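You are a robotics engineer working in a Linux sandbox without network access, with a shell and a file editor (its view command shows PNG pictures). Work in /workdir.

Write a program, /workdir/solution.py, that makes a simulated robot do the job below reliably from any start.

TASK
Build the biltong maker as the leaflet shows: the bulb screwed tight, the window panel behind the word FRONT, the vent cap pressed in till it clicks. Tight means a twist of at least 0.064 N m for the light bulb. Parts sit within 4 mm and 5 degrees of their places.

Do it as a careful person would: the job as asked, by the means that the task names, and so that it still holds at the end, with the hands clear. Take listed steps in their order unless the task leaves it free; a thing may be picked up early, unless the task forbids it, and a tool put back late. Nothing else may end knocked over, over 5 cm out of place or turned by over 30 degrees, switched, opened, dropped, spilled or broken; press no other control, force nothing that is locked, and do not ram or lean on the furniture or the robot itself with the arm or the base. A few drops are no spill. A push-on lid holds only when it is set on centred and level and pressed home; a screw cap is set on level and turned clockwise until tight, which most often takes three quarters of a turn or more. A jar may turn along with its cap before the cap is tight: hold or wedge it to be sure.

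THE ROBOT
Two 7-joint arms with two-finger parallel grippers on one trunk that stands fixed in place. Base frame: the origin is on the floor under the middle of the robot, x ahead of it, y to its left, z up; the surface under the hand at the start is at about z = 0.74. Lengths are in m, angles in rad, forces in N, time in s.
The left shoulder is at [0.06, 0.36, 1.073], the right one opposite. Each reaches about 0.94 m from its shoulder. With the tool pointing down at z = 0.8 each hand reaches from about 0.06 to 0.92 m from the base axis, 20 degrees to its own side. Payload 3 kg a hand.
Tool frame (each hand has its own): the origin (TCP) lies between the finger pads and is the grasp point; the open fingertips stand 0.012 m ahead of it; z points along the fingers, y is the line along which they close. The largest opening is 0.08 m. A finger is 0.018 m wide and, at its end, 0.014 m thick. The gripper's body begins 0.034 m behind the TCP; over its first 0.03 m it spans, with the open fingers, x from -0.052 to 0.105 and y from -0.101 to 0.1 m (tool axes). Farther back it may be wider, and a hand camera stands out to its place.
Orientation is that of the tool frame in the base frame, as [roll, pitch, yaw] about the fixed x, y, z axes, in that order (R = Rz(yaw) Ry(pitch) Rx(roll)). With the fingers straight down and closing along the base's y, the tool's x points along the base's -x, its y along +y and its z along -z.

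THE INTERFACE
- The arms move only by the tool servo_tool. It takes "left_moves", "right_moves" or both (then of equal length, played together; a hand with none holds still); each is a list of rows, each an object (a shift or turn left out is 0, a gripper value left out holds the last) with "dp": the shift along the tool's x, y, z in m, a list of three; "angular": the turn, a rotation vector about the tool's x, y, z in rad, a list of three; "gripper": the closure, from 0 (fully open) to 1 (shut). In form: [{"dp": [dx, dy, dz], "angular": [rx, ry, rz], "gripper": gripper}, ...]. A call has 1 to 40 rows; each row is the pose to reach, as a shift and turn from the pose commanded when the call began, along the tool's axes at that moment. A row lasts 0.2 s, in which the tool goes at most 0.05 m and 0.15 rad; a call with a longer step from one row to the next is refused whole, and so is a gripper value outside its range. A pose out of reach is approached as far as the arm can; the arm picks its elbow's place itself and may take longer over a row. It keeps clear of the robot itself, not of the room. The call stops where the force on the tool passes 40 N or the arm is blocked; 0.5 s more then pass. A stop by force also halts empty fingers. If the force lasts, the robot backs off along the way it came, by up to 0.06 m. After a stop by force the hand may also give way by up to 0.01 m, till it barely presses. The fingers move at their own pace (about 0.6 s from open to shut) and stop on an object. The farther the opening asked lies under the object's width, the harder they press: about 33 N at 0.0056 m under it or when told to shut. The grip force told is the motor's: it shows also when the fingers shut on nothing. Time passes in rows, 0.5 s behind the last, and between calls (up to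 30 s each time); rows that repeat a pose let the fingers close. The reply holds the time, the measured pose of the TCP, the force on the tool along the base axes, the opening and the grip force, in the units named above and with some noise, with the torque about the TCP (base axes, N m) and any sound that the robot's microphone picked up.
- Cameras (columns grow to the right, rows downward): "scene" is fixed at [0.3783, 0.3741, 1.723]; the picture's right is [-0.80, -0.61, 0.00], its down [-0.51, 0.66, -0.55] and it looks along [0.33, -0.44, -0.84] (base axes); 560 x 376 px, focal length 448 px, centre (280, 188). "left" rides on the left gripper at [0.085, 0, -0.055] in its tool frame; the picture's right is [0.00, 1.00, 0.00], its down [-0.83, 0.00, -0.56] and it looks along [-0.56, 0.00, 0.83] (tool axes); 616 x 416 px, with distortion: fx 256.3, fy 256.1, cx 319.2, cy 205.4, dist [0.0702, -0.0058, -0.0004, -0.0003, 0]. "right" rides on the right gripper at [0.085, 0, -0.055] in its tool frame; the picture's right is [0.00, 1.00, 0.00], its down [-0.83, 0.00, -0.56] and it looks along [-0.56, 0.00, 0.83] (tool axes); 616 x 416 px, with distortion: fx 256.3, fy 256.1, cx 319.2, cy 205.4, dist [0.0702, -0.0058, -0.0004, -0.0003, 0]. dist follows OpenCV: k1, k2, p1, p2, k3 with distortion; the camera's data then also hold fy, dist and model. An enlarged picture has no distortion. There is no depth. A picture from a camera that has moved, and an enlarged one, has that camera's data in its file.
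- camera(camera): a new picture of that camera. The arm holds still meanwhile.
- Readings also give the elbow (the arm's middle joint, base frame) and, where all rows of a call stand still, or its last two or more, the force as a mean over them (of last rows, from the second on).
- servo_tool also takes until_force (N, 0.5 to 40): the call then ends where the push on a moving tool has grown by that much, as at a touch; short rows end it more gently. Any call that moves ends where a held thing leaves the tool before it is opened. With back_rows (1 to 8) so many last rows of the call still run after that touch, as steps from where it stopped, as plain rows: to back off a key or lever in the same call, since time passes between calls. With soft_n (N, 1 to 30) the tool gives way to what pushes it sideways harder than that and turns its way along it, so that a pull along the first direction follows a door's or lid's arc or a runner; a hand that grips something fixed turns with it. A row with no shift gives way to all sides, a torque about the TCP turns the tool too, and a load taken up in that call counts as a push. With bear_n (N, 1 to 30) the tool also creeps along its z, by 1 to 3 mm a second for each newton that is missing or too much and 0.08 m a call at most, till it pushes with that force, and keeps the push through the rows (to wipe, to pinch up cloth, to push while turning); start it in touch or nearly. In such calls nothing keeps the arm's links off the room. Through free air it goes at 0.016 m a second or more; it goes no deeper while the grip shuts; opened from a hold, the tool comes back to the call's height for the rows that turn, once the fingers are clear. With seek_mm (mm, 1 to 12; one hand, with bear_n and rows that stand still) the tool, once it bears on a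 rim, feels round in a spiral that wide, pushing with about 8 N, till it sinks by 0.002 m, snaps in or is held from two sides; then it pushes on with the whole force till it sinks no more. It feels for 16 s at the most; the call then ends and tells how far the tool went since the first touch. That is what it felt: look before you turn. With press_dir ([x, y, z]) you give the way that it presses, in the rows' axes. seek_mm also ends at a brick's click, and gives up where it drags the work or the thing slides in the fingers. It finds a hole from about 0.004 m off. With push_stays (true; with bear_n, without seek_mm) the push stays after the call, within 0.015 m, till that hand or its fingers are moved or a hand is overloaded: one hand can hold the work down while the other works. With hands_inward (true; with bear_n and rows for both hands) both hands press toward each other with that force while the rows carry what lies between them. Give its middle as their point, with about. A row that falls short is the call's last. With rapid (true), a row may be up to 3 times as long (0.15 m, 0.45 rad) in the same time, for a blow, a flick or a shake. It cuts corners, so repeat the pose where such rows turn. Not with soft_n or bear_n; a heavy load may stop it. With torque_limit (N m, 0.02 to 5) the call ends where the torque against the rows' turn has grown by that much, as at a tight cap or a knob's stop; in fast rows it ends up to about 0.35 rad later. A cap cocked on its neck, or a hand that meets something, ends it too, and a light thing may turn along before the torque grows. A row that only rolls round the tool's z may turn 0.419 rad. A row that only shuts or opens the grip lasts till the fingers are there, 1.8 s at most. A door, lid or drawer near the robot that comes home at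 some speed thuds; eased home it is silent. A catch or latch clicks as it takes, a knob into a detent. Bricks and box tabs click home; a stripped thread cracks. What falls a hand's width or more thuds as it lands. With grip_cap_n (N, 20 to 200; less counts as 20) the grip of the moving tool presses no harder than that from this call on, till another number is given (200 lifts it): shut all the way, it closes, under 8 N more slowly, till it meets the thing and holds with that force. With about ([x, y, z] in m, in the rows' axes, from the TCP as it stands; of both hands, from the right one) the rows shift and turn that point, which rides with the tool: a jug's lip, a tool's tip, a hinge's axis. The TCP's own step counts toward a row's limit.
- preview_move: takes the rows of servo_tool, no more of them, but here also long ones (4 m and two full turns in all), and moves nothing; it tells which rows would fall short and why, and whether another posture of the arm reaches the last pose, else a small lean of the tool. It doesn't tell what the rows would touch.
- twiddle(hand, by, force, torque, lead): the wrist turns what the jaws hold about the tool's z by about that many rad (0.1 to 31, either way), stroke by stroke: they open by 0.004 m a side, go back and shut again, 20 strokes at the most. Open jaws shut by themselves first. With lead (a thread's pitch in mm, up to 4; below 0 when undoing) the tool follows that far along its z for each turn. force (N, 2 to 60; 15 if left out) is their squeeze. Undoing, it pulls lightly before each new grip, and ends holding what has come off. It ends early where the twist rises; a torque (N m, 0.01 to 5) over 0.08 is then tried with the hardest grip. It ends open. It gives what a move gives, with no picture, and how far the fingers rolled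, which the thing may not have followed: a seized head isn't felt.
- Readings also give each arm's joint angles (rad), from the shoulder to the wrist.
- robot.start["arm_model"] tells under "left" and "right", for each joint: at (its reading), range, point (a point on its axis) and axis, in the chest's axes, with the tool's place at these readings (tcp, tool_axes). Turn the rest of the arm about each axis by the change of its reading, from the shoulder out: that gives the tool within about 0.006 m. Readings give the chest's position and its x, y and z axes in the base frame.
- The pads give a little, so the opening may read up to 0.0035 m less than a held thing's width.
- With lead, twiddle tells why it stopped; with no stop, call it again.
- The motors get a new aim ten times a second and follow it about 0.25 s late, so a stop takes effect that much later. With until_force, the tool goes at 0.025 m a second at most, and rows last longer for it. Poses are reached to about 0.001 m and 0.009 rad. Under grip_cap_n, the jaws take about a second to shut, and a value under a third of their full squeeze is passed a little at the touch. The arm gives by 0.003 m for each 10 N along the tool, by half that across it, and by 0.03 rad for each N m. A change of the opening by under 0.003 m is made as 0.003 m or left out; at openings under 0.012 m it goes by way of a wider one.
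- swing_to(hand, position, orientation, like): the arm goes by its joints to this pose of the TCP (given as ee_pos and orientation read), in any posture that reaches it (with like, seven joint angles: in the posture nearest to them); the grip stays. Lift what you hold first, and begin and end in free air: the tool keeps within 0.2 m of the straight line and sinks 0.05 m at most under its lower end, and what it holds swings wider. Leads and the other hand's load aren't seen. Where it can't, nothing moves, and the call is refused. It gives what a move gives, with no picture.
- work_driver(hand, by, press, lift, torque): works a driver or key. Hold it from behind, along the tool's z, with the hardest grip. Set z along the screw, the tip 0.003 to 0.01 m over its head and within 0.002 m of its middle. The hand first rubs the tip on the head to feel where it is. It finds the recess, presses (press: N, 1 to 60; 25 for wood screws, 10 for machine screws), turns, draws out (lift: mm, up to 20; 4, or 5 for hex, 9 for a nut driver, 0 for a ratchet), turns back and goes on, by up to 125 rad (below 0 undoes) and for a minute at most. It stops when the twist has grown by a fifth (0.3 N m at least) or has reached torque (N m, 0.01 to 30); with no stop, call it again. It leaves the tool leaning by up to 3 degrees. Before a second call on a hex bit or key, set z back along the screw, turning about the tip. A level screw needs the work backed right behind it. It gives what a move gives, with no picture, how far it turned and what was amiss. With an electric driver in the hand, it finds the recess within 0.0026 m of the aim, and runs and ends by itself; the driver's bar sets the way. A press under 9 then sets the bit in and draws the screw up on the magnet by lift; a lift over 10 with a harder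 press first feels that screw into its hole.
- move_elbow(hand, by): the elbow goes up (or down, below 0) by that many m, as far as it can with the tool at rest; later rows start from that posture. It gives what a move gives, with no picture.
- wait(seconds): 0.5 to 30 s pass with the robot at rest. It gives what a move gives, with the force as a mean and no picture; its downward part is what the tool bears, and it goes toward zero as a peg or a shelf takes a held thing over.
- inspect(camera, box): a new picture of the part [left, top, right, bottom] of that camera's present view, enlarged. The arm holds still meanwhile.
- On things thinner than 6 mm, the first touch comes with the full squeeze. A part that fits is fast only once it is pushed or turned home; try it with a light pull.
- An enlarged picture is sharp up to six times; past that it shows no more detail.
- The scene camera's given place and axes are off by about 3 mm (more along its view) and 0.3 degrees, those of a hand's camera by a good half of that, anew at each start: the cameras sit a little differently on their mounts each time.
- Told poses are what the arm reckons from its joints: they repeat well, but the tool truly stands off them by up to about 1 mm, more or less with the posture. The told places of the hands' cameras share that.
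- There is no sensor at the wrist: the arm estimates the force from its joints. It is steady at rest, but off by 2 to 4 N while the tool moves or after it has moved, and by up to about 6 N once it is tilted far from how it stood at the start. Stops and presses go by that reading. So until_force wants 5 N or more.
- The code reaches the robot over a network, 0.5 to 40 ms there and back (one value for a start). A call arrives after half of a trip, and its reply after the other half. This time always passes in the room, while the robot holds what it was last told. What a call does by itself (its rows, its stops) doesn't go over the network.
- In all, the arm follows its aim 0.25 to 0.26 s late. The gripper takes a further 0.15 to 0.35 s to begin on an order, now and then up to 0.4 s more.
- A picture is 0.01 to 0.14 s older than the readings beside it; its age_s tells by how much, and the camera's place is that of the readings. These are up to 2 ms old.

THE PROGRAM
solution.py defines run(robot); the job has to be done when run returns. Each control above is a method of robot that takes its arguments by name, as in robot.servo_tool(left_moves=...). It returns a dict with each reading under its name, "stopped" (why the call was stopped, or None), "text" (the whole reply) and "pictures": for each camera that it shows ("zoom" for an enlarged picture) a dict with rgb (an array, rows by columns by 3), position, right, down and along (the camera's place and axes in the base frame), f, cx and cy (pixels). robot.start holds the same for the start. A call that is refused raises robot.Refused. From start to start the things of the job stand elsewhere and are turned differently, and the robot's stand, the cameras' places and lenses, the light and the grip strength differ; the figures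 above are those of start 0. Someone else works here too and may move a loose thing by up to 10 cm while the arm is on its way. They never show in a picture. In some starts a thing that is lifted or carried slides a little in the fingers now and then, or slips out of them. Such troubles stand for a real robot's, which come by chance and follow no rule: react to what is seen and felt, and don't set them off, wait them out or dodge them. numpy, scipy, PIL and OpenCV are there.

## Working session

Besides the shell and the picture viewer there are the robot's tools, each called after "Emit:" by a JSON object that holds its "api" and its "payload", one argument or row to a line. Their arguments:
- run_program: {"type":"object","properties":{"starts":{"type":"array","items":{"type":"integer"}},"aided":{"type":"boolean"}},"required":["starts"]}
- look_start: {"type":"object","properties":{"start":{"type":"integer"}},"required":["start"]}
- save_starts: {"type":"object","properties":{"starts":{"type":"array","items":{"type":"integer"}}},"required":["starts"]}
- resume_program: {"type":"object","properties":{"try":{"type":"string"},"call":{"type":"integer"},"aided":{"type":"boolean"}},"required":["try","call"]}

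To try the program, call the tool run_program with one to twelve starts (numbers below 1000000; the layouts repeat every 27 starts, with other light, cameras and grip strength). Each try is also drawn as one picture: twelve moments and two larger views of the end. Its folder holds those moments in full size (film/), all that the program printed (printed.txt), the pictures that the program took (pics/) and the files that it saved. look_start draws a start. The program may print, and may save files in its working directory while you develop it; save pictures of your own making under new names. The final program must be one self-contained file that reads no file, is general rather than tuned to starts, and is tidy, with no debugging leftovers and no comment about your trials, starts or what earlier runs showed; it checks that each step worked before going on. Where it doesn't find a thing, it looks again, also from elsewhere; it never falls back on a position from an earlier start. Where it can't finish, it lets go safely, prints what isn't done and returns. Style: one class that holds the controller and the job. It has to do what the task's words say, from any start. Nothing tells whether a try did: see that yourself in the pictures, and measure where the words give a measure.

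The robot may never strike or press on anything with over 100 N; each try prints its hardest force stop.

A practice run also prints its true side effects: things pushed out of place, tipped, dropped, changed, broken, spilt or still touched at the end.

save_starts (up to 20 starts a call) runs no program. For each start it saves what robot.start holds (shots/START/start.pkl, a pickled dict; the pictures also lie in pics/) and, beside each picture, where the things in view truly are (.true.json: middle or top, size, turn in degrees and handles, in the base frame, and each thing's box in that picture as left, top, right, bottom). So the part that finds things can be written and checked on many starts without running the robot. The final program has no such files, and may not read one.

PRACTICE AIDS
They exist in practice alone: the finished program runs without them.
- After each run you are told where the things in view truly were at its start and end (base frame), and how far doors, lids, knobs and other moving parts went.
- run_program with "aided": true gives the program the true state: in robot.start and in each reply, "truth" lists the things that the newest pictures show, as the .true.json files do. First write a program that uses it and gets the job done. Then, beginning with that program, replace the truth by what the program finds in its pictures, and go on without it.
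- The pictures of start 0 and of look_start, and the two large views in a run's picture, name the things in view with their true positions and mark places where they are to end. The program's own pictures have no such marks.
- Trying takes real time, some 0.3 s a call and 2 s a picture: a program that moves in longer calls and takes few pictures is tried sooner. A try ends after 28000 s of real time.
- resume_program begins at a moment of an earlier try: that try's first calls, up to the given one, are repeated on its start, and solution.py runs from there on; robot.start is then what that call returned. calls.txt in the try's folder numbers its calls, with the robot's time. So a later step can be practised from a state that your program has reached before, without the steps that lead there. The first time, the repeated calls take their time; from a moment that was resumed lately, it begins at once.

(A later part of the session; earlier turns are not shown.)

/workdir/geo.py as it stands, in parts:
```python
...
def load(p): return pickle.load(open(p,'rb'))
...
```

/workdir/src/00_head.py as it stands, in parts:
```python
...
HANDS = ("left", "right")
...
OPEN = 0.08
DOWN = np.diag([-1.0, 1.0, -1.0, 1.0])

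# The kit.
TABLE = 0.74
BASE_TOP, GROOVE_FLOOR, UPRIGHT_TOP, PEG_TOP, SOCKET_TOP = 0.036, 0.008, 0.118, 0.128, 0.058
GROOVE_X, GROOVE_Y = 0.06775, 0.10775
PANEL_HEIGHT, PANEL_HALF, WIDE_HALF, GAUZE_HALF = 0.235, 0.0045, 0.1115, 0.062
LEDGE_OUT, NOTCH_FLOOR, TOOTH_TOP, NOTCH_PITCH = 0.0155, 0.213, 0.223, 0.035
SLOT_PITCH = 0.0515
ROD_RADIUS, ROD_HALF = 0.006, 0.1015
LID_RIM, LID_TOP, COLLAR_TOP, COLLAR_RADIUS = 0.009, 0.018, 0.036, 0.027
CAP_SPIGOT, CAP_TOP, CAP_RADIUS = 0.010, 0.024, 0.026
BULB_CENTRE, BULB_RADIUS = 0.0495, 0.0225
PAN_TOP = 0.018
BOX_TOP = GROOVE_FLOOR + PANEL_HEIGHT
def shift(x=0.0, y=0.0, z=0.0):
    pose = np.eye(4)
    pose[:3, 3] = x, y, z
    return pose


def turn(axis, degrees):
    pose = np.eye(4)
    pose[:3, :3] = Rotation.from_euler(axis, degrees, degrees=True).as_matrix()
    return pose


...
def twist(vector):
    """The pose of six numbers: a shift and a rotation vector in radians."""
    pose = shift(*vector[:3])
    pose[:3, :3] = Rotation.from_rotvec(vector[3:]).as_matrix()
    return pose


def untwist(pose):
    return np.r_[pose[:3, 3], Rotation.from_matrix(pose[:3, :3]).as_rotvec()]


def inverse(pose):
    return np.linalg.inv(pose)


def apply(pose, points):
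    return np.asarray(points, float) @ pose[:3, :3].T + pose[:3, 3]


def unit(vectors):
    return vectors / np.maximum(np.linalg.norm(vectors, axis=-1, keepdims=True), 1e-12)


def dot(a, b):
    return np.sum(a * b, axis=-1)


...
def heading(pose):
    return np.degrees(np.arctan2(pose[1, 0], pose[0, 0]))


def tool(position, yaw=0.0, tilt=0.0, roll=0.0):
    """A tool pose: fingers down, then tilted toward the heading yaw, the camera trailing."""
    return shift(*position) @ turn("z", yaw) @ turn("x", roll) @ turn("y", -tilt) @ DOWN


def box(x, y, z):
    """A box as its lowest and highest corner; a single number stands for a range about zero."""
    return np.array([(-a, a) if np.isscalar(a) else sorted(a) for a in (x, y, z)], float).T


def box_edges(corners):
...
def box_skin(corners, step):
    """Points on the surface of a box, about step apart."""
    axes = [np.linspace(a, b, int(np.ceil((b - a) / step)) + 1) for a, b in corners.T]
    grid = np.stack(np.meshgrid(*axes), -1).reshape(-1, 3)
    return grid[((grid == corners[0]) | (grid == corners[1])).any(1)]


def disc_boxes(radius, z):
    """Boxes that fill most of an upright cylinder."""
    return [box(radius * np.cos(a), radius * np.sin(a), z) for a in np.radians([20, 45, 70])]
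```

```bash
cd /workdir && cat > src/10_shapes.py <<'E'


def outline(x, y, z):
    return box_edges(box(x, y, (z, z)))


def circle(radius, z, count=24):
    angles = np.linspace(0, 2 * np.pi, count, endpoint=False)
    return np.c_[radius * np.cos(angles), radius * np.sin(angles), np.full(count, z)]


def ring(radius, z, count=24):
    """A circle as tangents, each touching it in its middle."""
    corners = circle(radius / np.cos(np.pi / count), z, count)
    return list(np.stack([corners, np.roll(corners, 1, 0)], 1))


def dots(x, y, z, step=0.025):
    """Points that cover a level rectangle or line."""
    return box_skin(box(x, y, (z, z)), step)


def border(x, y, z, step=0.025):
    return np.unique(np.vstack([box_skin(edge, step) for edge in outline(x, y, z)]), axis=0)


def pieces(edges, longest=0.022):
    """The edges, cut into short pieces."""
    cut = []
    for start, end in edges:
        stops = np.linspace(start, end, int(np.ceil(np.linalg.norm(end - start) / longest)) + 1)
        cut += zip(stops[:-1], stops[1:])
    return np.array(cut).reshape(-1, 2, 3)


def shape(boxes, edges=(), marks=(), tubes=(), balls=(), period=180):
    """What is known of a kind of thing, about the middle of its foot.

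    boxes fill it; edges, tubes (two ends and a radius) and balls give the lines that a picture
    of it shows; marks are sets of points with the colour that they show from above; period is
    the turn about the vertical after which it looks the same.
    """
    skin = np.vstack([box_skin(corners, 0.03) for corners in boxes])
    return SimpleNamespace(boxes=np.array(boxes), skin=skin, pieces=pieces(edges), marks=marks,
                           tubes=tubes, balls=balls, period=period)


def base_shape():
    body, gap = box(0.085, 0.125, (0, BASE_TOP)), (GROOVE_FLOOR, BASE_TOP)
    boxes = [box(0.085, 0.125, (0, GROOVE_FLOOR)), box(0.0625, 0.1025, gap),
             *disc_boxes(0.016, (BASE_TOP, SOCKET_TOP))]
    edges = (box_edges(body) + outline(0.073, 0.113, BASE_TOP) + outline(0.0625, 0.1025, BASE_TOP)
             + ring(0.0155, SOCKET_TOP, 12))
    for side in (1, -1):
        across = (side * 0.061, side * 0.073)
        upright = box(0.059, across, (BASE_TOP, UPRIGHT_TOP))
        boxes += [upright, box((side * 0.073, side * 0.085), 0.125, gap),
                  box(0.073, (side * 0.113, side * 0.125), gap)]
        boxes += [box((end * 0.052, end * 0.059), across, (UPRIGHT_TOP, PEG_TOP))
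                  for end in (1, -1)]
        edges += box_edges(upright)
    marks = [("wood", border(0.079, 0.119, BASE_TOP)), ("dark", border(GROOVE_X, GROOVE_Y, 0.034)),
             ("white", circle(0.012, SOCKET_TOP, 8)), ("wood", circle(0.035, BASE_TOP, 8)),
             ("table", border(0.1, 0.14, 0))]
    return shape(boxes, edges, marks)


def wide_shape(window):
    body = box(WIDE_HALF, PANEL_HALF, (0, PANEL_HEIGHT))
    return shape([body], box_edges(body))


def gauze_shape():
    body = box(GAUZE_HALF, PANEL_HALF, (0, PANEL_HEIGHT))
    ledge = box(0.052, (PANEL_HALF, LEDGE_OUT), (0.203, NOTCH_FLOOR))
    teeth = [box((side * near, side * far), (PANEL_HALF, LEDGE_OUT), (NOTCH_FLOOR, TOOTH_TOP))
             for side in (1, -1) for near, far in ((0.007, 0.028), (0.042, 0.052))]
    edges = box_edges(body) + [e for e in box_edges(ledge) if e[0, 2] < NOTCH_FLOOR]
    edges += [e for tooth in teeth for e in box_edges(tooth) if e[1, 2] > NOTCH_FLOOR]
    return shape([body, ledge, *teeth], edges, period=360)


def holder_shape():
    slots = SLOT_PITCH * (np.arange(4) - 1.5)
    walls = np.r_[-0.1, np.c_[slots - 0.00525, slots + 0.00525].ravel(), 0.1].reshape(-1, 2)
    boxes = [box(0.113, wall, (0, BASE_TOP)) for wall in walls]
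    boxes += [box((end * 0.113, end * 0.123), 0.1, (0, BASE_TOP)) for end in (1, -1)]
    edges = box_edges(box(0.123, 0.1, (0, BASE_TOP)))
    for slot in slots:
        edges += outline(0.113, (slot - 0.00525, slot + 0.00525), BASE_TOP)
    tops = np.vstack([dots(0.05, (slot, slot), BOX_TOP) for slot in slots])
    marks = [("solid", border(0.113, 0.09, BASE_TOP)), ("solid", tops),
             ("table", border(0.138, 0.115, 0))]
    return shape(boxes, edges, marks)


def lid_shape():
    body = box(0.085, 0.125, (0, LID_TOP))
    edges = (box_edges(body) + ring(COLLAR_RADIUS - 0.0005, COLLAR_TOP, 16)
             + ring(0.0234, COLLAR_TOP, 16))
    marks = [("wood", border(0.075, 0.115, LID_TOP)), ("wood", border(0.045, 0.06, LID_TOP)),
             ("plain", circle(0.025, COLLAR_TOP, 12)), ("table", border(0.097, 0.137, 0))]
    return shape([body, *disc_boxes(COLLAR_RADIUS, (LID_TOP, COLLAR_TOP))], edges, marks)


def pan_shape():
    edges = [edge * np.where(edge[0] != edge[1], 0.88, 1) for edge in outline(0.05, 0.1, PAN_TOP)]
    marks = [("plain", dots(0.03, 0.08, 0.01)), ("plain", border(0.043, 0.092, PAN_TOP)),
             ("table", border(0.06, 0.11, 0.01))]
    return shape([box(0.05, 0.1, (0, PAN_TOP))], edges, marks)


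def bulb_shape():
    boxes = [*disc_boxes(0.016, (0.034, 0.065)), box(0.005, 0.005, (0, 0.034))]
    marks = [("white", circle(0.008, BULB_CENTRE, 4)), ("white", circle(0.017, BULB_CENTRE, 8)),
             ("tinted", circle(0.032, BULB_CENTRE, 12))]
    return shape(boxes, marks=marks, balls=[((0, 0, BULB_CENTRE), BULB_RADIUS)],
                 tubes=[((0, 0, 0.002), (0, 0, 0.018), 0.007)], period=0)


def cap_shape():
    boxes = [*disc_boxes(CAP_RADIUS, (CAP_SPIGOT, CAP_TOP)), *disc_boxes(0.021, (0, CAP_SPIGOT))]
    edges = ring(CAP_RADIUS - 0.0005, CAP_TOP - 0.0005, 20) + ring(CAP_RADIUS, CAP_SPIGOT, 20)
    marks = [("grey", circle(0.01, CAP_TOP, 4)), ("grey", circle(0.021, CAP_TOP, 10)),
             ("tinted", circle(0.035, CAP_SPIGOT, 12))]
    return shape(boxes, edges, marks, period=0,
                 tubes=[((0, 0, CAP_SPIGOT), (0, 0, CAP_TOP - 0.002), CAP_RADIUS)])


def rod_shape():
    """Unlike the other shapes, a rod is given about its centre."""
    ends = [np.array([(-0.004, end, 0), (0.004, end, 0)]) for end in (ROD_HALF, -ROD_HALF)]
    beside = np.array([(x, y, 0) for x in (-0.014, 0.014) for y in (-0.094, -0.086, 0.086, 0.094)])
    tips = np.array([(0, y, 0) for y in (-0.096, -0.086, 0.086, 0.096)])
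    marks = [("wood", dots((0, 0), 0.08, 0, 0.015)), ("wood", tips), ("table", beside),
             ("table", np.array([(0, 0.11, 0), (0, -0.11, 0)]))]
    return shape([box(0.0042, ROD_HALF, 0.0042)], ends, marks,
                 tubes=[((0, -ROD_HALF, 0), (0, ROD_HALF, 0), ROD_RADIUS)])


def rest_shape():
    boxes = [box(0.048, 0.076, (0, 0.008))]
    boxes += [box(0.048, (side * 0.056, side * 0.076), (0, 0.015)) for side in (1, -1)]
    marks = [("wood", dots(0.04, 0.068, 0.008, 0.018)), ("table", border(0.06, 0.088, 0))]
    return shape(boxes, outline(0.048, 0.076, 0), marks)


def hand_shape(width):
    """The hand in its tool frame, with the fingers this far apart."""
    boxes = [box(0.018, 0.102, (-0.105, -0.034)), box((-0.052, -0.03), 0.016, (-0.081, -0.045)),
             box((0.076, 0.108), 0.013, (-0.082, -0.05)), box((0.03, 0.076), 0.005, (-0.098, -0.068)),
             box(0.04, 0.04, (-0.2, -0.105))]
    for side in (1, -1):
        inner = side * width / 2
        boxes += [box(0.009, (inner, inner + side * 0.014), (-0.006, 0.012)),
                  box(0.0095, (inner + side * 0.01, inner + side * 0.02), (-0.016, -0.006)),
                  box(0.0105, (inner + side * 0.014, inner + side * 0.025), (-0.034, -0.016))]
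    return shape(boxes)


SHAPES = {
    "base": base_shape(), "holder": holder_shape(), "lid": lid_shape(), "pan": pan_shape(),
    "bulb": bulb_shape(), "cap": cap_shape(), "rod": rod_shape(), "rest": rest_shape(),
    "back": wide_shape(False), "window": wide_shape(True), "gauze": gauze_shape(),
}


def thing(kind, pose):
    return SimpleNamespace(kind=kind, shape=SHAPES[kind], pose=pose)
E
cat > src/20_vision.py <<'E'


def make_view(picture, hand, tool_pose, hands):
    """A picture with its camera's told place on the hand and the hands that may hide things."""
    camera = np.eye(4)
    camera[:3] = np.array([picture[key] for key in ("right", "down", "along", "position")]).T
    colour = np.log(cv2.GaussianBlur(picture["rgb"].astype(np.float32), (0, 0), 0.6) + 8)
    return SimpleNamespace(colour=colour, focal=picture["f"], hand=hand, hands=hands,
                           centre=np.array([picture["cx"], picture["cy"]]) - 0.5,
                           tool=tool_pose, lens=inverse(tool_pose) @ camera, camera=camera)


def project(view, points):
    local = apply(inverse(view.camera), points)
    return local[..., :2] / np.maximum(local[..., 2:], 1e-3) * view.focal + view.centre


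def in_picture(view, pixels):
    return ((pixels > 2) & (pixels < np.array(view.colour.shape[1::-1]) - 3)).all(-1)


def sample(image, pixels):
    flat = pixels.reshape(-1, pixels.shape[-2], 2).astype(np.float32)
    values = cv2.remap(image, flat, None, cv2.INTER_LINEAR, borderMode=cv2.BORDER_REPLICATE)
    return values.reshape(pixels.shape[:-1] + image.shape[2:])


def hidden(eye, points, things, skin=0.0007):
    """Which of the points the things hide from the eye."""
    blocked = np.zeros(points.shape[:-1], bool)
    for item in things:
        into = inverse(item.pose)
        start = apply(into, eye)
        rays = apply(into, points) - start
        rays[np.abs(rays) < 1e-9] = 1e-9
        for low, high in item.shape.boxes:
            if ((low < start) & (start < high)).all():
                continue
            first, second = (low + skin - start) / rays, (high - skin - start) / rays
            enter, leave = np.minimum(first, second).max(-1), np.maximum(first, second).min(-1)
            blocked |= (enter < leave) & (enter > 0) & (enter < 1)
    return blocked


def colour_map(view, name):
    """How surely each pixel shows the named colour, from 0 to 1."""
    red, green, blue = np.moveaxis(view.colour, -1, 0)
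    warm, light = red - blue, view.colour.mean(-1)

    def above(value, level, width):
        return np.clip((value - level) / width + 0.5, 0, 1)

    leaf = above(green - (red + blue) / 2, 0.12, 0.06) * (1 - above(warm, 0.15, 0.1))
    wood, table = above(warm, 0.22, 0.12), above(-warm, 0.2, 0.1) * (1 - leaf)
    plain = np.clip(1 - wood - table - leaf, 0, 1)
    level = np.median(light[table > 0.5]) if (table > 0.5).any() else np.median(light)
    white = plain * above(light, min(level + 0.25, 5.4), 0.2)
    return {"wood": wood, "table": table, "green": leaf, "plain": plain, "white": white,
            "grey": plain - white, "tinted": 1 - plain, "solid": 1 - table,
            "dark": above(level - light, 0.45, 0.4) * (1 - table)}[name].astype(np.float32)


def plan_view(views, name, height, grid):
    """The named colour as the views show it at this height, and where they show it at all."""
    points = np.dstack([grid, np.full(grid.shape[:2], height)])
    total, weight = np.zeros((2,) + grid.shape[:2], np.float32)
    for view in views:
        eye, pixels = view.camera[:3, 3], project(view, points)
        if not hasattr(view, "free"):
            view.free = free_pixels(view)
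        steep = unit(eye - points)[..., 2] ** 6
        seen = steep * in_picture(view, pixels) * sample(view.free, pixels)
        total += seen * sample(colour_map(view, name), pixels)
        weight += seen
    return (total + 0.003) / (weight + 0.01)


def free_pixels(view):
    """A mask of the pixels that no hand covers."""
    mask = np.ones(view.colour.shape[:2], np.float32)
    for hand in view.hands:
        for corners in hand.shape.boxes:
            points = apply(hand.pose, box_skin(corners, 0.03))
            points = points[apply(inverse(view.camera), points)[:, 2] > 0.03]
            if len(points):
                hull = cv2.convexHull(project(view, points).astype(np.int32))
                cv2.fillConvexPoly(mask, hull, 0.0)
    return mask


def scan(views, kind, height, region, count=1, step=0.003):
    """The likeliest places of a kind of thing standing at this height, with their scores."""
    form = SHAPES[kind]
    pad = int(0.19 / step)
    xs, ys = (np.arange(low - pad * step, high + pad * step, step) for low, high in region)
    grid = np.dstack(np.meshgrid(xs, ys, indexing="ij"))
    maps = [plan_view(views, name, height + points[0, 2], grid) for name, points in form.marks]
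    rows, columns = len(xs) - 2 * pad, len(ys) - 2 * pad
    yaws = np.arange(-90, 90, 3.0) if form.period else [0.0]
    best, best_yaw = np.zeros((2, rows, columns), np.float32)
    for yaw in yaws:
        score = np.ones((rows, columns), np.float32)
        for colours, (_, points) in zip(maps, form.marks):
            cells = np.round(apply(turn("z", yaw), points)[:, :2] / step).astype(int) + pad
            score *= 0.1 + 0.9 * sum(colours[i:i + rows, j:j + columns] for i, j in cells) / len(cells)
        best_yaw[score > best] = yaw
        best = np.maximum(best, score)
    found = []
    for _ in range(count):
        i, j = np.unravel_index(best.argmax(), best.shape)
        pose = shift(xs[i + pad], ys[j + pad], height) @ turn("z", best_yaw[i, j])
        found.append((float(best[i, j]) ** (1 / len(maps)), pose))
        cv2.circle(best, (int(j), int(i)), int(0.012 / step), 0.0, -1)
    return found


def lines_of(item, eye):
    """The pieces of line that a thing shows to an eye, in the thing's frame."""
    eye = apply(inverse(item.pose), eye)
    lines = [item.shape.pieces]
    for start, end, radius in item.shape.tubes:
        ends = np.array([start, end], float)
        side = unit(np.cross(ends[1] - ends[0], eye - ends[0])) * radius
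        lines.append(pieces([ends + side, ends - side]))
    for centre, radius in item.shape.balls:
        sight = eye - centre
        share = radius / np.linalg.norm(sight)
        across = unit(np.cross(sight, (0.3, 0.1, 1)))
        axes = np.array([across, np.cross(unit(sight), across), unit(sight)])
        rim = np.array(ring(radius * np.sqrt(1 - share ** 2), radius * share)) @ axes
        lines.append(rim[rim.mean(1)[:, 2] > -0.5 * radius] + centre)
    return np.concatenate(lines)


def lever(frame, points, gradients):
    """How values with these gradients at these points change with a twist in this frame."""
    local = gradients @ frame[:3, :3]
    return np.c_[local, np.cross(apply(inverse(frame), points), local)]


def trace(view, item, others, reach, peaks=6):
    """Looks for edges in a picture, up to reach to both sides of each visible line of a thing."""
    eye = view.camera[:3, 3]
    lines = apply(item.pose, lines_of(item, eye))
    ends = project(view, lines)
    length = np.linalg.norm(ends[:, 1] - ends[:, 0], axis=1)
    depth = apply(inverse(view.camera), lines.mean(1))[:, 2]
    keep = in_picture(view, ends).all(1) & (length > 1.5) & (depth > 0.03)
    tested = lines[:, :1] + np.array([0.1, 0.5, 0.9])[:, None] * (lines[:, 1:] - lines[:, :1])
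    keep[keep] = ~hidden(eye, tested[keep], [item, *others, *view.hands]).any(1)
    if keep.sum() < 3:
        return None
    lines, ends, length, depth = lines[keep], ends[keep], length[keep], depth[keep]
    along, pixel = ends[:, 1] - ends[:, 0], depth / view.focal
    normal = unit(along[:, ::-1] * (1, -1))
    half = int(np.clip(reach / np.median(pixel), 4, 90))
    spots = ends[:, :1] + np.linspace(0.1, 0.9, 8)[:, None] * along[:, None]
    steps = np.arange(-half - 2, half + 3)
    profile = sample(view.colour, spots[:, :, None] + steps[:, None] * normal[:, None, None]).mean(1)
    slope = np.linalg.norm(profile[:, 2:] - profile[:, :-2], axis=-1)
    before, at, after = slope[:, :-2], slope[:, 1:-1], slope[:, 2:]
    crest = np.where((at >= before) & (at > after) & (at > 0.025), at, 0)
    place = steps[2:-2] + (before - after) / np.minimum(2 * (before - 2 * at + after), -1e-6)
    order = np.argsort(-crest, axis=1)[:, :peaks]
    crest, place = (np.take_along_axis(values, order, 1) for values in (crest, place))
    middle = lines.mean(1)
    sideways = np.c_[normal, -dot(normal, project(view, middle) - view.centre) / view.focal]
    return SimpleNamespace(view=view, item=item, points=middle, pixel=pixel,
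                           gradients=sideways @ view.camera[:3, :3].T,
                           weight=np.clip(length / 12, 0.3, 1), strength=crest / (crest + 0.12),
                           offsets=np.where(crest > 0, place, 0) * pixel[:, None])


def settle(traces, rows, sigmas, spent, starts, scales):
    """From each start, the steps that bring the lines onto nearby edges; the best one is given.

    rows tell how each line moves with the unknowns, sigmas how far these may be off, and spent
    how far they have gone already.
    """
    offsets, strength, pixel, weight = (np.concatenate([getattr(t, key) for t in traces])
                                        for key in ("offsets", "strength", "pixel", "weight"))
    noise = np.hypot(0.0005, 0.5 * pixel)
    steps = starts
    for scale in scales:
        width = np.hypot(scale, 0.7 * pixel)[:, None]
        gaps = offsets - (steps @ rows.T)[..., None]
        pull = strength / (1 + (gaps / width) ** 2) ** 2
        pick = pull.argmax(-1)
        aims = offsets[np.arange(len(offsets)), pick]
        match = pull.max(-1) * weight
        weighted = rows.T * (match / np.hypot(noise, scale / 2) ** 2)[:, None]
        normal = weighted @ rows + np.diag(sigmas ** -2.0)
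        right = dot(weighted, aims[:, None]) - spent / sigmas ** 2
        steps = np.linalg.solve(normal, right[..., None])[..., 0]
    score = match.sum(1) - 0.15 * (((steps + spent) / sigmas) ** 2).sum(1)
    best = score.argmax()
    return steps[best], match[best], weight, normal[best]


def fit(views, loose, fixed, mounts, calibrate=False):
    """Moves the loose things till their lines lie on the edges in the views.

    loose holds pairs of a thing and how far its pose may be off, as a shift and a turn in its
    own frame. Each view's camera gives a little too; with calibrate, so do the camera mounts.
    Each loose thing gets a quality, from 0 to 1, and the spread left in its pose.
    """
    items = [item for item, _ in loose]
    sigmas = [np.r_[sigma[:3], np.radians(sigma[3:])] + 1e-5 for _, sigma in loose]
    sigmas += [VIEW_ERROR] * len(views) + [MOUNT_ERROR * (1 if calibrate else 1e-3)] * len(HANDS)
    sigmas = np.array(sigmas)
    spent = np.zeros_like(sigmas)
    priors, told = [item.pose for item in items], dict(mounts)
    random = np.random.default_rng(0)

    def place_all():
        for item, prior, step in zip(items, priors, spent):
            item.pose = prior @ twist(step)
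        for hand, step in zip(HANDS, spent[-len(HANDS):]):
            mounts[hand] = told[hand] @ CAMERA @ twist(step) @ inverse(CAMERA)
        for view, step in zip(views, spent[len(items):]):
            view.camera = view.tool @ mounts[view.hand] @ view.lens @ twist(step)

    def improve(chosen, reach, starts, scales):
        place_all()
        traces, rows = [], []
        for (v, view), i in product(enumerate(views), chosen):
            found = trace(view, items[i], [o for o in (*items, *fixed) if o is not items[i]], reach)
            if found:
                block = np.zeros((len(found.points),) + sigmas.shape)
                frames = {i: (1, items[i].pose), len(items) + v: (-1, view.camera),
                          HANDS.index(view.hand) - len(HANDS): (-1, view.tool @ CAMERA)}
                for index, (sign, frame) in frames.items():
                    block[:, index] = sign * lever(frame, found.points, found.gradients)
                traces.append(found)
                rows.append(block.reshape(len(block), -1))
        if not traces:
            return
        step, match, weight, normal = settle(traces, np.vstack(rows), sigmas.ravel(), spent.ravel(),
                                             starts.reshape(len(starts), -1), scales)
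        spent[:] += step.reshape(spent.shape)
        owners = np.concatenate([[id(t.item)] * len(t.points) for t in traces])
        spread = np.sqrt(np.diag(np.linalg.inv(normal))).reshape(spent.shape)
        for i in chosen:
            own = owners == id(items[i])
            items[i].quality = match[own].sum() / (weight[own].sum() + 2)
            items[i].spread = spread[i]

    for i, item in enumerate(items):
        item.quality, item.spread = 0.0, sigmas[i]
        size = np.linalg.norm(item.shape.skin, axis=1).max()
        play = sigmas[i, :3].max() + size * sigmas[i, 3:].max()
        starts = np.zeros((80,) + sigmas.shape)
        starts[1:, i] = random.normal(size=(79, 6)) * sigmas[i]
        first = np.clip(play / 4, 0.001, 0.004)
        improve([i], 2 * play + 0.004, starts, np.geomspace(first, 0.0007, 7))
    for scale in (0.001, 0.0006):
        improve(range(len(items)), 0.004, np.zeros((1,) + sigmas.shape), [scale, 0.0005, 0.0004])
    place_all()
E
python3 - <<'E'
import re
p='/workdir/src/00_head.py';s=open(p).read()
s=s.replace('''DOWN = np.diag([-1.0, 1.0, -1.0, 1.0])
''','''DOWN = np.diag([-1.0, 1.0, -1.0, 1.0])
CAMERA = np.array([[0, -0.8285, -0.56, 0.085], [1, 0, 0, 0], [0, -0.56, 0.8285, -0.055], [0, 0, 0, 1]])
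MOUNT_ERROR = np.r_[0.0015, 0.0015, 0.0025, np.radians([0.2, 0.2, 0.2])]
VIEW_ERROR = np.r_[0.0006, 0.0006, 0.0006, np.radians([0.06, 0.06, 0.06])]
''')
open(p,'w').write(s)
E
cat > build.sh <<'E'
#!/bin/bash
# ./build.sh [experiment.py]  -> solution.py ; also lib.py (without run) for offline tests
cd /workdir
cat $(ls src/[0-8]*.py) > lib.py
if [ -n "$1" ]; then cat lib.py dbg.py "$1" > solution.py; else cat lib.py src/90_run.py > solution.py; fi
python3 -m py_compile solution.py
E
chmod +x build.sh; echo > src/90_run.py; touch dbg.py; cat src/[0-8]*.py > lib.py
cat > viz.py <<'E'
import numpy as np,cv2,pickle
import lib as L
def rgb(view): return np.clip(np.exp(view.colour)-8,0,255).astype('u1')
def overlay(view,items,others=(),scale=2,img=None):
    im=cv2.resize(rgb(view) if img is None else img,None,fx=scale,fy=scale,interpolation=cv2.INTER_CUBIC)
    eye=view.camera[:3,3]
    for k,it in enumerate(items):
        lines=L.apply(it.pose,L.lines_of(it,eye))
        if not len(lines): continue
        hid=L.hidden(eye,lines.mean(1),[*items,*others,*view.hands])
        hid|=L.apply(L.inverse(view.camera),lines.mean(1))[:,2]<0.03
        a=lines[:,0]*.75+lines[:,1]*.25;b=lines[:,0]*.25+lines[:,1]*.75
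        for p,q in zip(L.project(view,a)[~hid],L.project(view,b)[~hid]):
            f=lambda x:tuple(np.clip(np.round(((x+.5)*scale-.5)*16),-1e6,1e6).astype(int).tolist())
            cv2.line(im,f(p),f(q),[(255,0,0),(0,255,0),(255,0,255),(255,255,0),(0,255,255)][k%5],1,cv2.LINE_AA,4)
    return im
def sheet(out,ims,cols=2):
    h=max(i.shape[0] for i in ims);w=max(i.shape[1] for i in ims)
    S=np.zeros((h*((len(ims)+cols-1)//cols),w*cols,3),'u1')
    for k,i in enumerate(ims): S[(k//cols)*h:(k//cols)*h+i.shape[0],(k%cols)*w:(k%cols)*w+i.shape[1]]=i
    cv2.imwrite(out,S[...,::-1])
def view_of(p,hand,T=None):
    cam=np.eye(4);cam[:3]=np.array([p[k] for k in("right","down","along","position")]).T
    if T is None: T=cam@L.inverse(L.CAMERA)
    from types import SimpleNamespace as N
    return L.make_view(p,hand,T,[N(pose=T,shape=L.hand_shape(0.08))])
def show(it):
    v=L.untwist(it.pose);e=L.Rotation.from_matrix(it.pose[:3,:3]).as_euler('ZYX',degrees=True)
    return f"{it.kind} {np.round(v[:3],4)} ypr {np.round(e,2)} q {getattr(it,'quality',0):.2f}"
E
cat > w/t1.py <<'E'
import sys;sys.path.insert(0,'/workdir')
import time
from viz import *
from lib import *
ims=[]
for s in (27,28,31,33,34,36):
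    d=pickle.load(open(f'/workdir/runs/009_start{s}/overview.pkl','rb'))
    views=[view_of(p,p['hand'],p['T']) for p in d['pics']]
    print(s,[(t['name'],t['centre'][:2],t['yaw']) for t in d['truth'] if 'panel' not in t['name'] or 'window' in t['name']])
    reg=((0.42,0.95),(-0.65,0.45));items=[]
    for kind,h,n in(('base',.74,2),('lid',.74,2),('holder',.74,2),('pan',.74,2),('cap',.74,2),('bulb',.744,2),('rest',.74,2),('rod',.755,4)):
        t=time.time();f=scan(views,kind,h,reg,n)
        print('  ',kind,[(round(a,2),np.round(p[:2,3],3).tolist(),round(heading(p))) for a,p in f],round(time.time()-t,1))
        items+=[thing(kind,p) for a,p in f[:n-1]]
    ims.append(overlay(views[2],items,scale=1));ims.append(overlay(views[3],items,scale=1))
sheet('/workdir/w/a.png',ims,3)
E
python3 w/t1.py
```

```text
27 [('window panel', [0.787, 0.166], -7.0), ('drip pan', [0.536, -0.468], -83.0), ('hanging rod', [0.489, -0.103], -97.0), ('hanging rod', [0.523, -0.107], -97.0), ('hanging rod', [0.558, -0.112], -97.0), ('vented lid', [0.708, -0.428], -87.0), ('light bulb', [0.594, 0.094], -79.0), ('vent cap', [0.551, -0.305], -87.0), ('grooved base', [0.695, -0.12], -90.0)]
   base [(0.89, [0.696, -0.119], 0), (0.65, [0.696, -0.098], 0)] 0.7
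   lid [(0.96, [0.711, -0.428], 3), (0.76, [0.714, -0.416], 3)] 0.5
   holder [(0.84, [0.798, 0.19], -6), (0.84, [0.777, 0.193], -6)] 0.4
   pan [(0.99, [0.537, -0.464], 6), (0.97, [0.534, -0.476], 6)] 0.4
   cap [(0.98, [0.552, -0.302], 0), (0.83, [0.549, -0.314], 0)] 0.3
   bulb [(0.97, [0.594, 0.091], 0), (0.77, [0.891, -0.521], 0)] 0.3
   rest [(0.89, [0.522, -0.113], -6), (0.88, [0.525, -0.101], -6)] 0.3
   rod [(0.99, [0.558, -0.11], -9), (0.99, [0.489, -0.104], -9), (0.98, [0.507, -0.107], -18), (0.97, [0.525, -0.107], -6)] 0.4
28 [('window panel', [0.762, 0.258], -2.0), ('drip pan', [0.582, -0.277], -98.0), ('hanging rod', [0.536, 0.043], -98.0), ('hanging rod', [0.571, 0.039], -98.0), ('hanging rod', [0.605, 0.034], -98.0), ('vented lid', [0.779, -0.286], -91.0), ('light bulb', [0.566, 0.241], -103.0), ('vent cap', [0.565, -0.12], -70.0)]
   base [(0.88, [0.744, 0.034], 0), (0.62, [0.747, 0.022], 0)] 0.6
   lid [(0.92, [0.78, -0.284], 0), (0.74, [0.768, -0.287], 0)] 0.5
   holder [(0.84, [0.771, 0.289], -3), (0.83, [0.753, 0.289], -3)] 0.4
   pan [(1.0, [0.582, -0.275], -9), (0.9, [0.585, -0.287], -6)] 0.4
   cap [(0.97, [0.564, -0.119], 0), (0.8, [0.576, -0.122], 0)] 0.3
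   bulb [(0.99, [0.564, 0.241], 0), (0.83, [0.573, 0.25], 0)] 0.3
   rest [(0.91, [0.57, 0.037], -9), (0.88, [0.573, 0.049], -6)] 0.3
   rod [(1.0, [0.537, 0.043], -9), (1.0, [0.606, 0.034], -9), (1.0, [0.57, 0.04], -9), (0.99, [0.552, 0.043], 3)] 0.4
31 [('window panel', [0.643, 0.243], 15.0), ('drip pan', [0.518, -0.372], -84.0), ('hanging rod', [0.48, -0.074], -94.0), ('hanging rod', [0.514, -0.076], -94.0), ('hanging rod', [0.59, -0.013], -89.0), ('vented lid', [0.722, -0.36], 77.0), ('light bulb', [0.525, 0.092], -85.0), ('vent cap', [0.493, -0.223], -84.0), ('grooved base', [0.695, -0.07], -90.0)]
   base [(0.84, [0.699, -0.068], 0), (0.6, [0.678, -0.068], 0)] 0.6
   lid [(0.92, [0.726, -0.362], -15), (0.75, [0.714, -0.359], -15)] 0.5
   holder [(0.84, [0.726, -0.362], 78), (0.83, [0.612, 0.286], -72)] 0.4
   pan [(1.0, [0.519, -0.374], 3), (0.91, [0.522, -0.362], 6)] 0.3
   cap [(0.97, [0.495, -0.224], 0), (0.85, [0.498, -0.212], 0)] 0.3
   bulb [(0.98, [0.525, 0.094], 0), (0.79, [0.537, 0.088], 0)] 0.2
   rest [(0.91, [0.516, -0.074], -3), (0.85, [0.51, -0.086], 3)] 0.3
   rod [(0.99, [0.483, -0.071], -3), (0.98, [0.516, -0.074], -6), (0.97, [0.591, -0.011], 0), (0.96, [0.498, -0.074], 6)] 0.4
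33 [('window panel', [0.824, 0.335], 16.0), ('drip pan', [0.694, -0.316], -106.0), ('hanging rod', [0.597, 0.045], -91.0), ('hanging rod', [0.632, 0.044], -91.0), ('hanging rod', [0.667, 0.043], -91.0), ('vented lid', [0.893, -0.294], 82.0), ('light bulb', [0.612, 0.261], -71.0), ('vent cap', [0.649, -0.125], -94.0)]
   base [(0.89, [0.798, 0.031], 0), (0.63, [0.795, 0.019], 0)] 0.6
   lid [(0.89, [0.894, -0.293], -3), (0.74, [0.903, -0.302], -9)] 0.5
   holder [(0.84, [0.801, 0.355], 15), (0.82, [0.819, 0.361], 15)] 0.4
   pan [(0.99, [0.696, -0.317], -18), (0.89, [0.699, -0.305], -18)] 0.4
   cap [(0.98, [0.651, -0.125], 0), (0.79, [0.648, -0.113], 0)] 0.3
   bulb [(0.98, [0.615, 0.259], 0), (0.79, [0.606, 0.25], 0)] 0.3
   rest [(0.92, [0.636, 0.046], 0), (0.88, [0.636, 0.067], 0)] 0.3
   rod [(1.0, [0.633, 0.043], 0), (1.0, [0.669, 0.043], 0), (1.0, [0.597, 0.043], 0), (0.99, [0.615, 0.046], -12)] 0.4
34 [('window panel', [0.818, 0.221], -6.0), ('drip pan', [0.635, -0.381], -89.0), ('hanging rod', [0.578, -0.03], -97.0), ('hanging rod', [0.636, -0.073], -92.0), ('hanging rod', [0.671, -0.074], -92.0), ('vented lid', [0.842, -0.482], 0.0), ('light bulb', [0.623, 0.076], -83.0), ('vent cap', [0.593, -0.23], -100.0)]
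   base [(0.88, [0.795, -0.068], 0), (0.61, [0.795, -0.089], 0)] 0.6
   lid [(0.88, [0.843, -0.482], -90), (0.75, [0.831, -0.485], -90)] 0.5
   holder [(0.83, [0.804, 0.25], -6), (0.81, [0.819, 0.25], -6)] 0.4
   pan [(0.99, [0.636, -0.377], 3), (0.93, [0.639, -0.389], 0)] 0.4
   cap [(0.97, [0.594, -0.23], 0), (0.81, [0.591, -0.218], 0)] 0.3
   bulb [(0.97, [0.621, 0.076], 0), (0.8, [0.633, 0.073], 0)] 0.3
   rest [(0.82, [0.639, -0.071], 0), (0.79, [0.624, -0.074], -6)] 0.3
   rod [(0.99, [0.672, -0.074], -3), (0.99, [0.636, -0.071], -3), (0.99, [0.654, -0.071], -12), (0.94, [0.576, -0.032], -6)] 0.4
36 [('window panel', [0.799, 0.225], 9.0), ('drip pan', [0.666, -0.399], 102.0), ('hanging rod', [0.562, -0.064], -98.0), ('hanging rod', [0.64, -0.052], -93.0), ('hanging rod', [0.675, -0.053], -93.0), ('vented lid', [0.853, -0.443], -91.0), ('light bulb', [0.602, 0.136], -84.0), ('vent cap', [0.654, -0.2], -98.0)]
   base [(0.88, [0.795, -0.068], 0), (0.63, [0.795, -0.047], 0)] 0.6
   lid [(0.89, [0.852, -0.44], -3), (0.74, [0.84, -0.443], 0)] 0.5
   holder [(0.83, [0.786, 0.253], 12), (0.82, [0.798, 0.256], 12)] 0.4
   pan [(1.0, [0.666, -0.395], 12), (0.9, [0.663, -0.407], 12)] 0.4
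   cap [(0.99, [0.654, -0.197], 0), (0.79, [0.651, -0.185], 0)] 0.3
   bulb [(0.98, [0.603, 0.136], 0), (0.78, [0.591, 0.139], 0)] 0.3
   rest [(0.9, [0.642, -0.053], -3), (0.85, [0.639, -0.071], -3)] 0.3
   rod [(0.99, [0.675, -0.05], -3), (0.99, [0.639, -0.05], -3), (0.97, [0.657, -0.053], 9), (0.95, [0.636, -0.062], 24)] 0.4
```

```bash
cd /workdir && grep -n "look\|zoom" runs/005_start0/solution.py | tail -40; cat > w/t2.py <<'E'
import sys;sys.path.insert(0,'/workdir')
import time
from viz import *
from lib import *
ld=lambda n:pickle.load(open(f'/workdir/runs/005_start0/{n}.pkl','rb'))
names=['base_top','base_front','base_side','base_side2','base_side3','base_f2','base_f3','base_up2']
views=[view_of(ld(n),'right') for n in names]
b=thing('base',shift(0.699,-0.124,.74)@turn('z',2));m={h:np.eye(4) for h in HANDS}
t=time.time();fit(views,[(b,(0.006,0.006,0.0005,0.05,0.05,2))],[],m,True);print(time.time()-t,show(b),b.spread,untwist(inverse(CAMERA)@m['right']@CAMERA))
sheet('/workdir/w/a.png',[overlay(v,[b],scale=1.5) for v in views[:6]],2)
E
python3 w/t2.py
```

```text
45:    def look(s,h,target,dist,az,el):
46:        "camera looks at target, heading az (deg), pitched el below the level"
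51:    def zoom(s,h,target,radius,name=None):
58:        p=s.r.inspect(camera=h,box=[int(x) for x in box])['pictures']['zoom']
69:    r=d.look('right',B,0.33,0,80); print(r['pictures'].keys(), r.keys())
70:    d.zoom('right',B,0.16,'base_top')
72:        d.zoom('right',B+[a*0.05,b*0.085,0],0.075,f'base_c{i}')
73:    d.zoom('right',B+[0,0,0.02],0.03,'base_sock')
74:    d.look('right',B+[0,0,0.02],0.33,0,45)
75:    d.zoom('right',B+[0,0,0.02],0.17,'base_front')
76:    d.zoom('right',B+[0,0,0.01],0.035,'base_sock2')
77:    d.zoom('right',B+[0,0.06,0.06],0.08,'base_up2')
78:    d.zoom('right',B+[-0.07,0.08,-0.02],0.07,'base_f2')
79:    d.zoom('right',B+[-0.07,-0.08,-0.02],0.07,'base_f3')
80:    d.look('right',B+[0,0,0.02],0.35,80,50)
81:    d.zoom('right',B+[0,0,0.02],0.17,'base_side')
82:    d.zoom('right',B+[0,-0.06,0.07],0.08,'base_side2')
83:    d.zoom('right',B+[0,-0.11,-0.01],0.11,'base_side3')
86:    d.look('left',H,0.42,-7,40)
87:    d.zoom('left',H,0.22,'hold_front')
88:    d.zoom('left',[0.76,0.22,0.97],0.06,'hold_g1')
89:    d.zoom('left',[0.70,0.20,0.77],0.11,'hold_f2')
90:    d.look('left',[0.79,0.21,0.93],0.28,-45,45)
91:    d.zoom('left',[0.79,0.21,0.93],0.17,'hold_l')
92:    d.zoom('left',[0.794,0.223,0.97],0.08,'hold_g2')
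94:    d.look('left',[0.594,0.094,0.78],0.25,-30,35)
95:    d.zoom('left',[0.594,0.094,0.78],0.07,'bulb')
97:    d.look('right',[0.78,0.12,0.87],0.42,55,35)
98:    d.zoom('right',[0.78,0.12,0.87],0.22,'hold_r')
0.36185574531555176 base [ 0.6957 -0.1192  0.7402] ypr [ 0.16 -0.    0.  ] q 0.51 [0.00040709 0.0004058  0.00046136 0.00077706 0.00078701 0.00279591] [ 5.88886229e-05 -9.51680436e-04  1.95111412e-03  4.31741739e-03
  1.23235285e-03 -1.17830073e-04]
```

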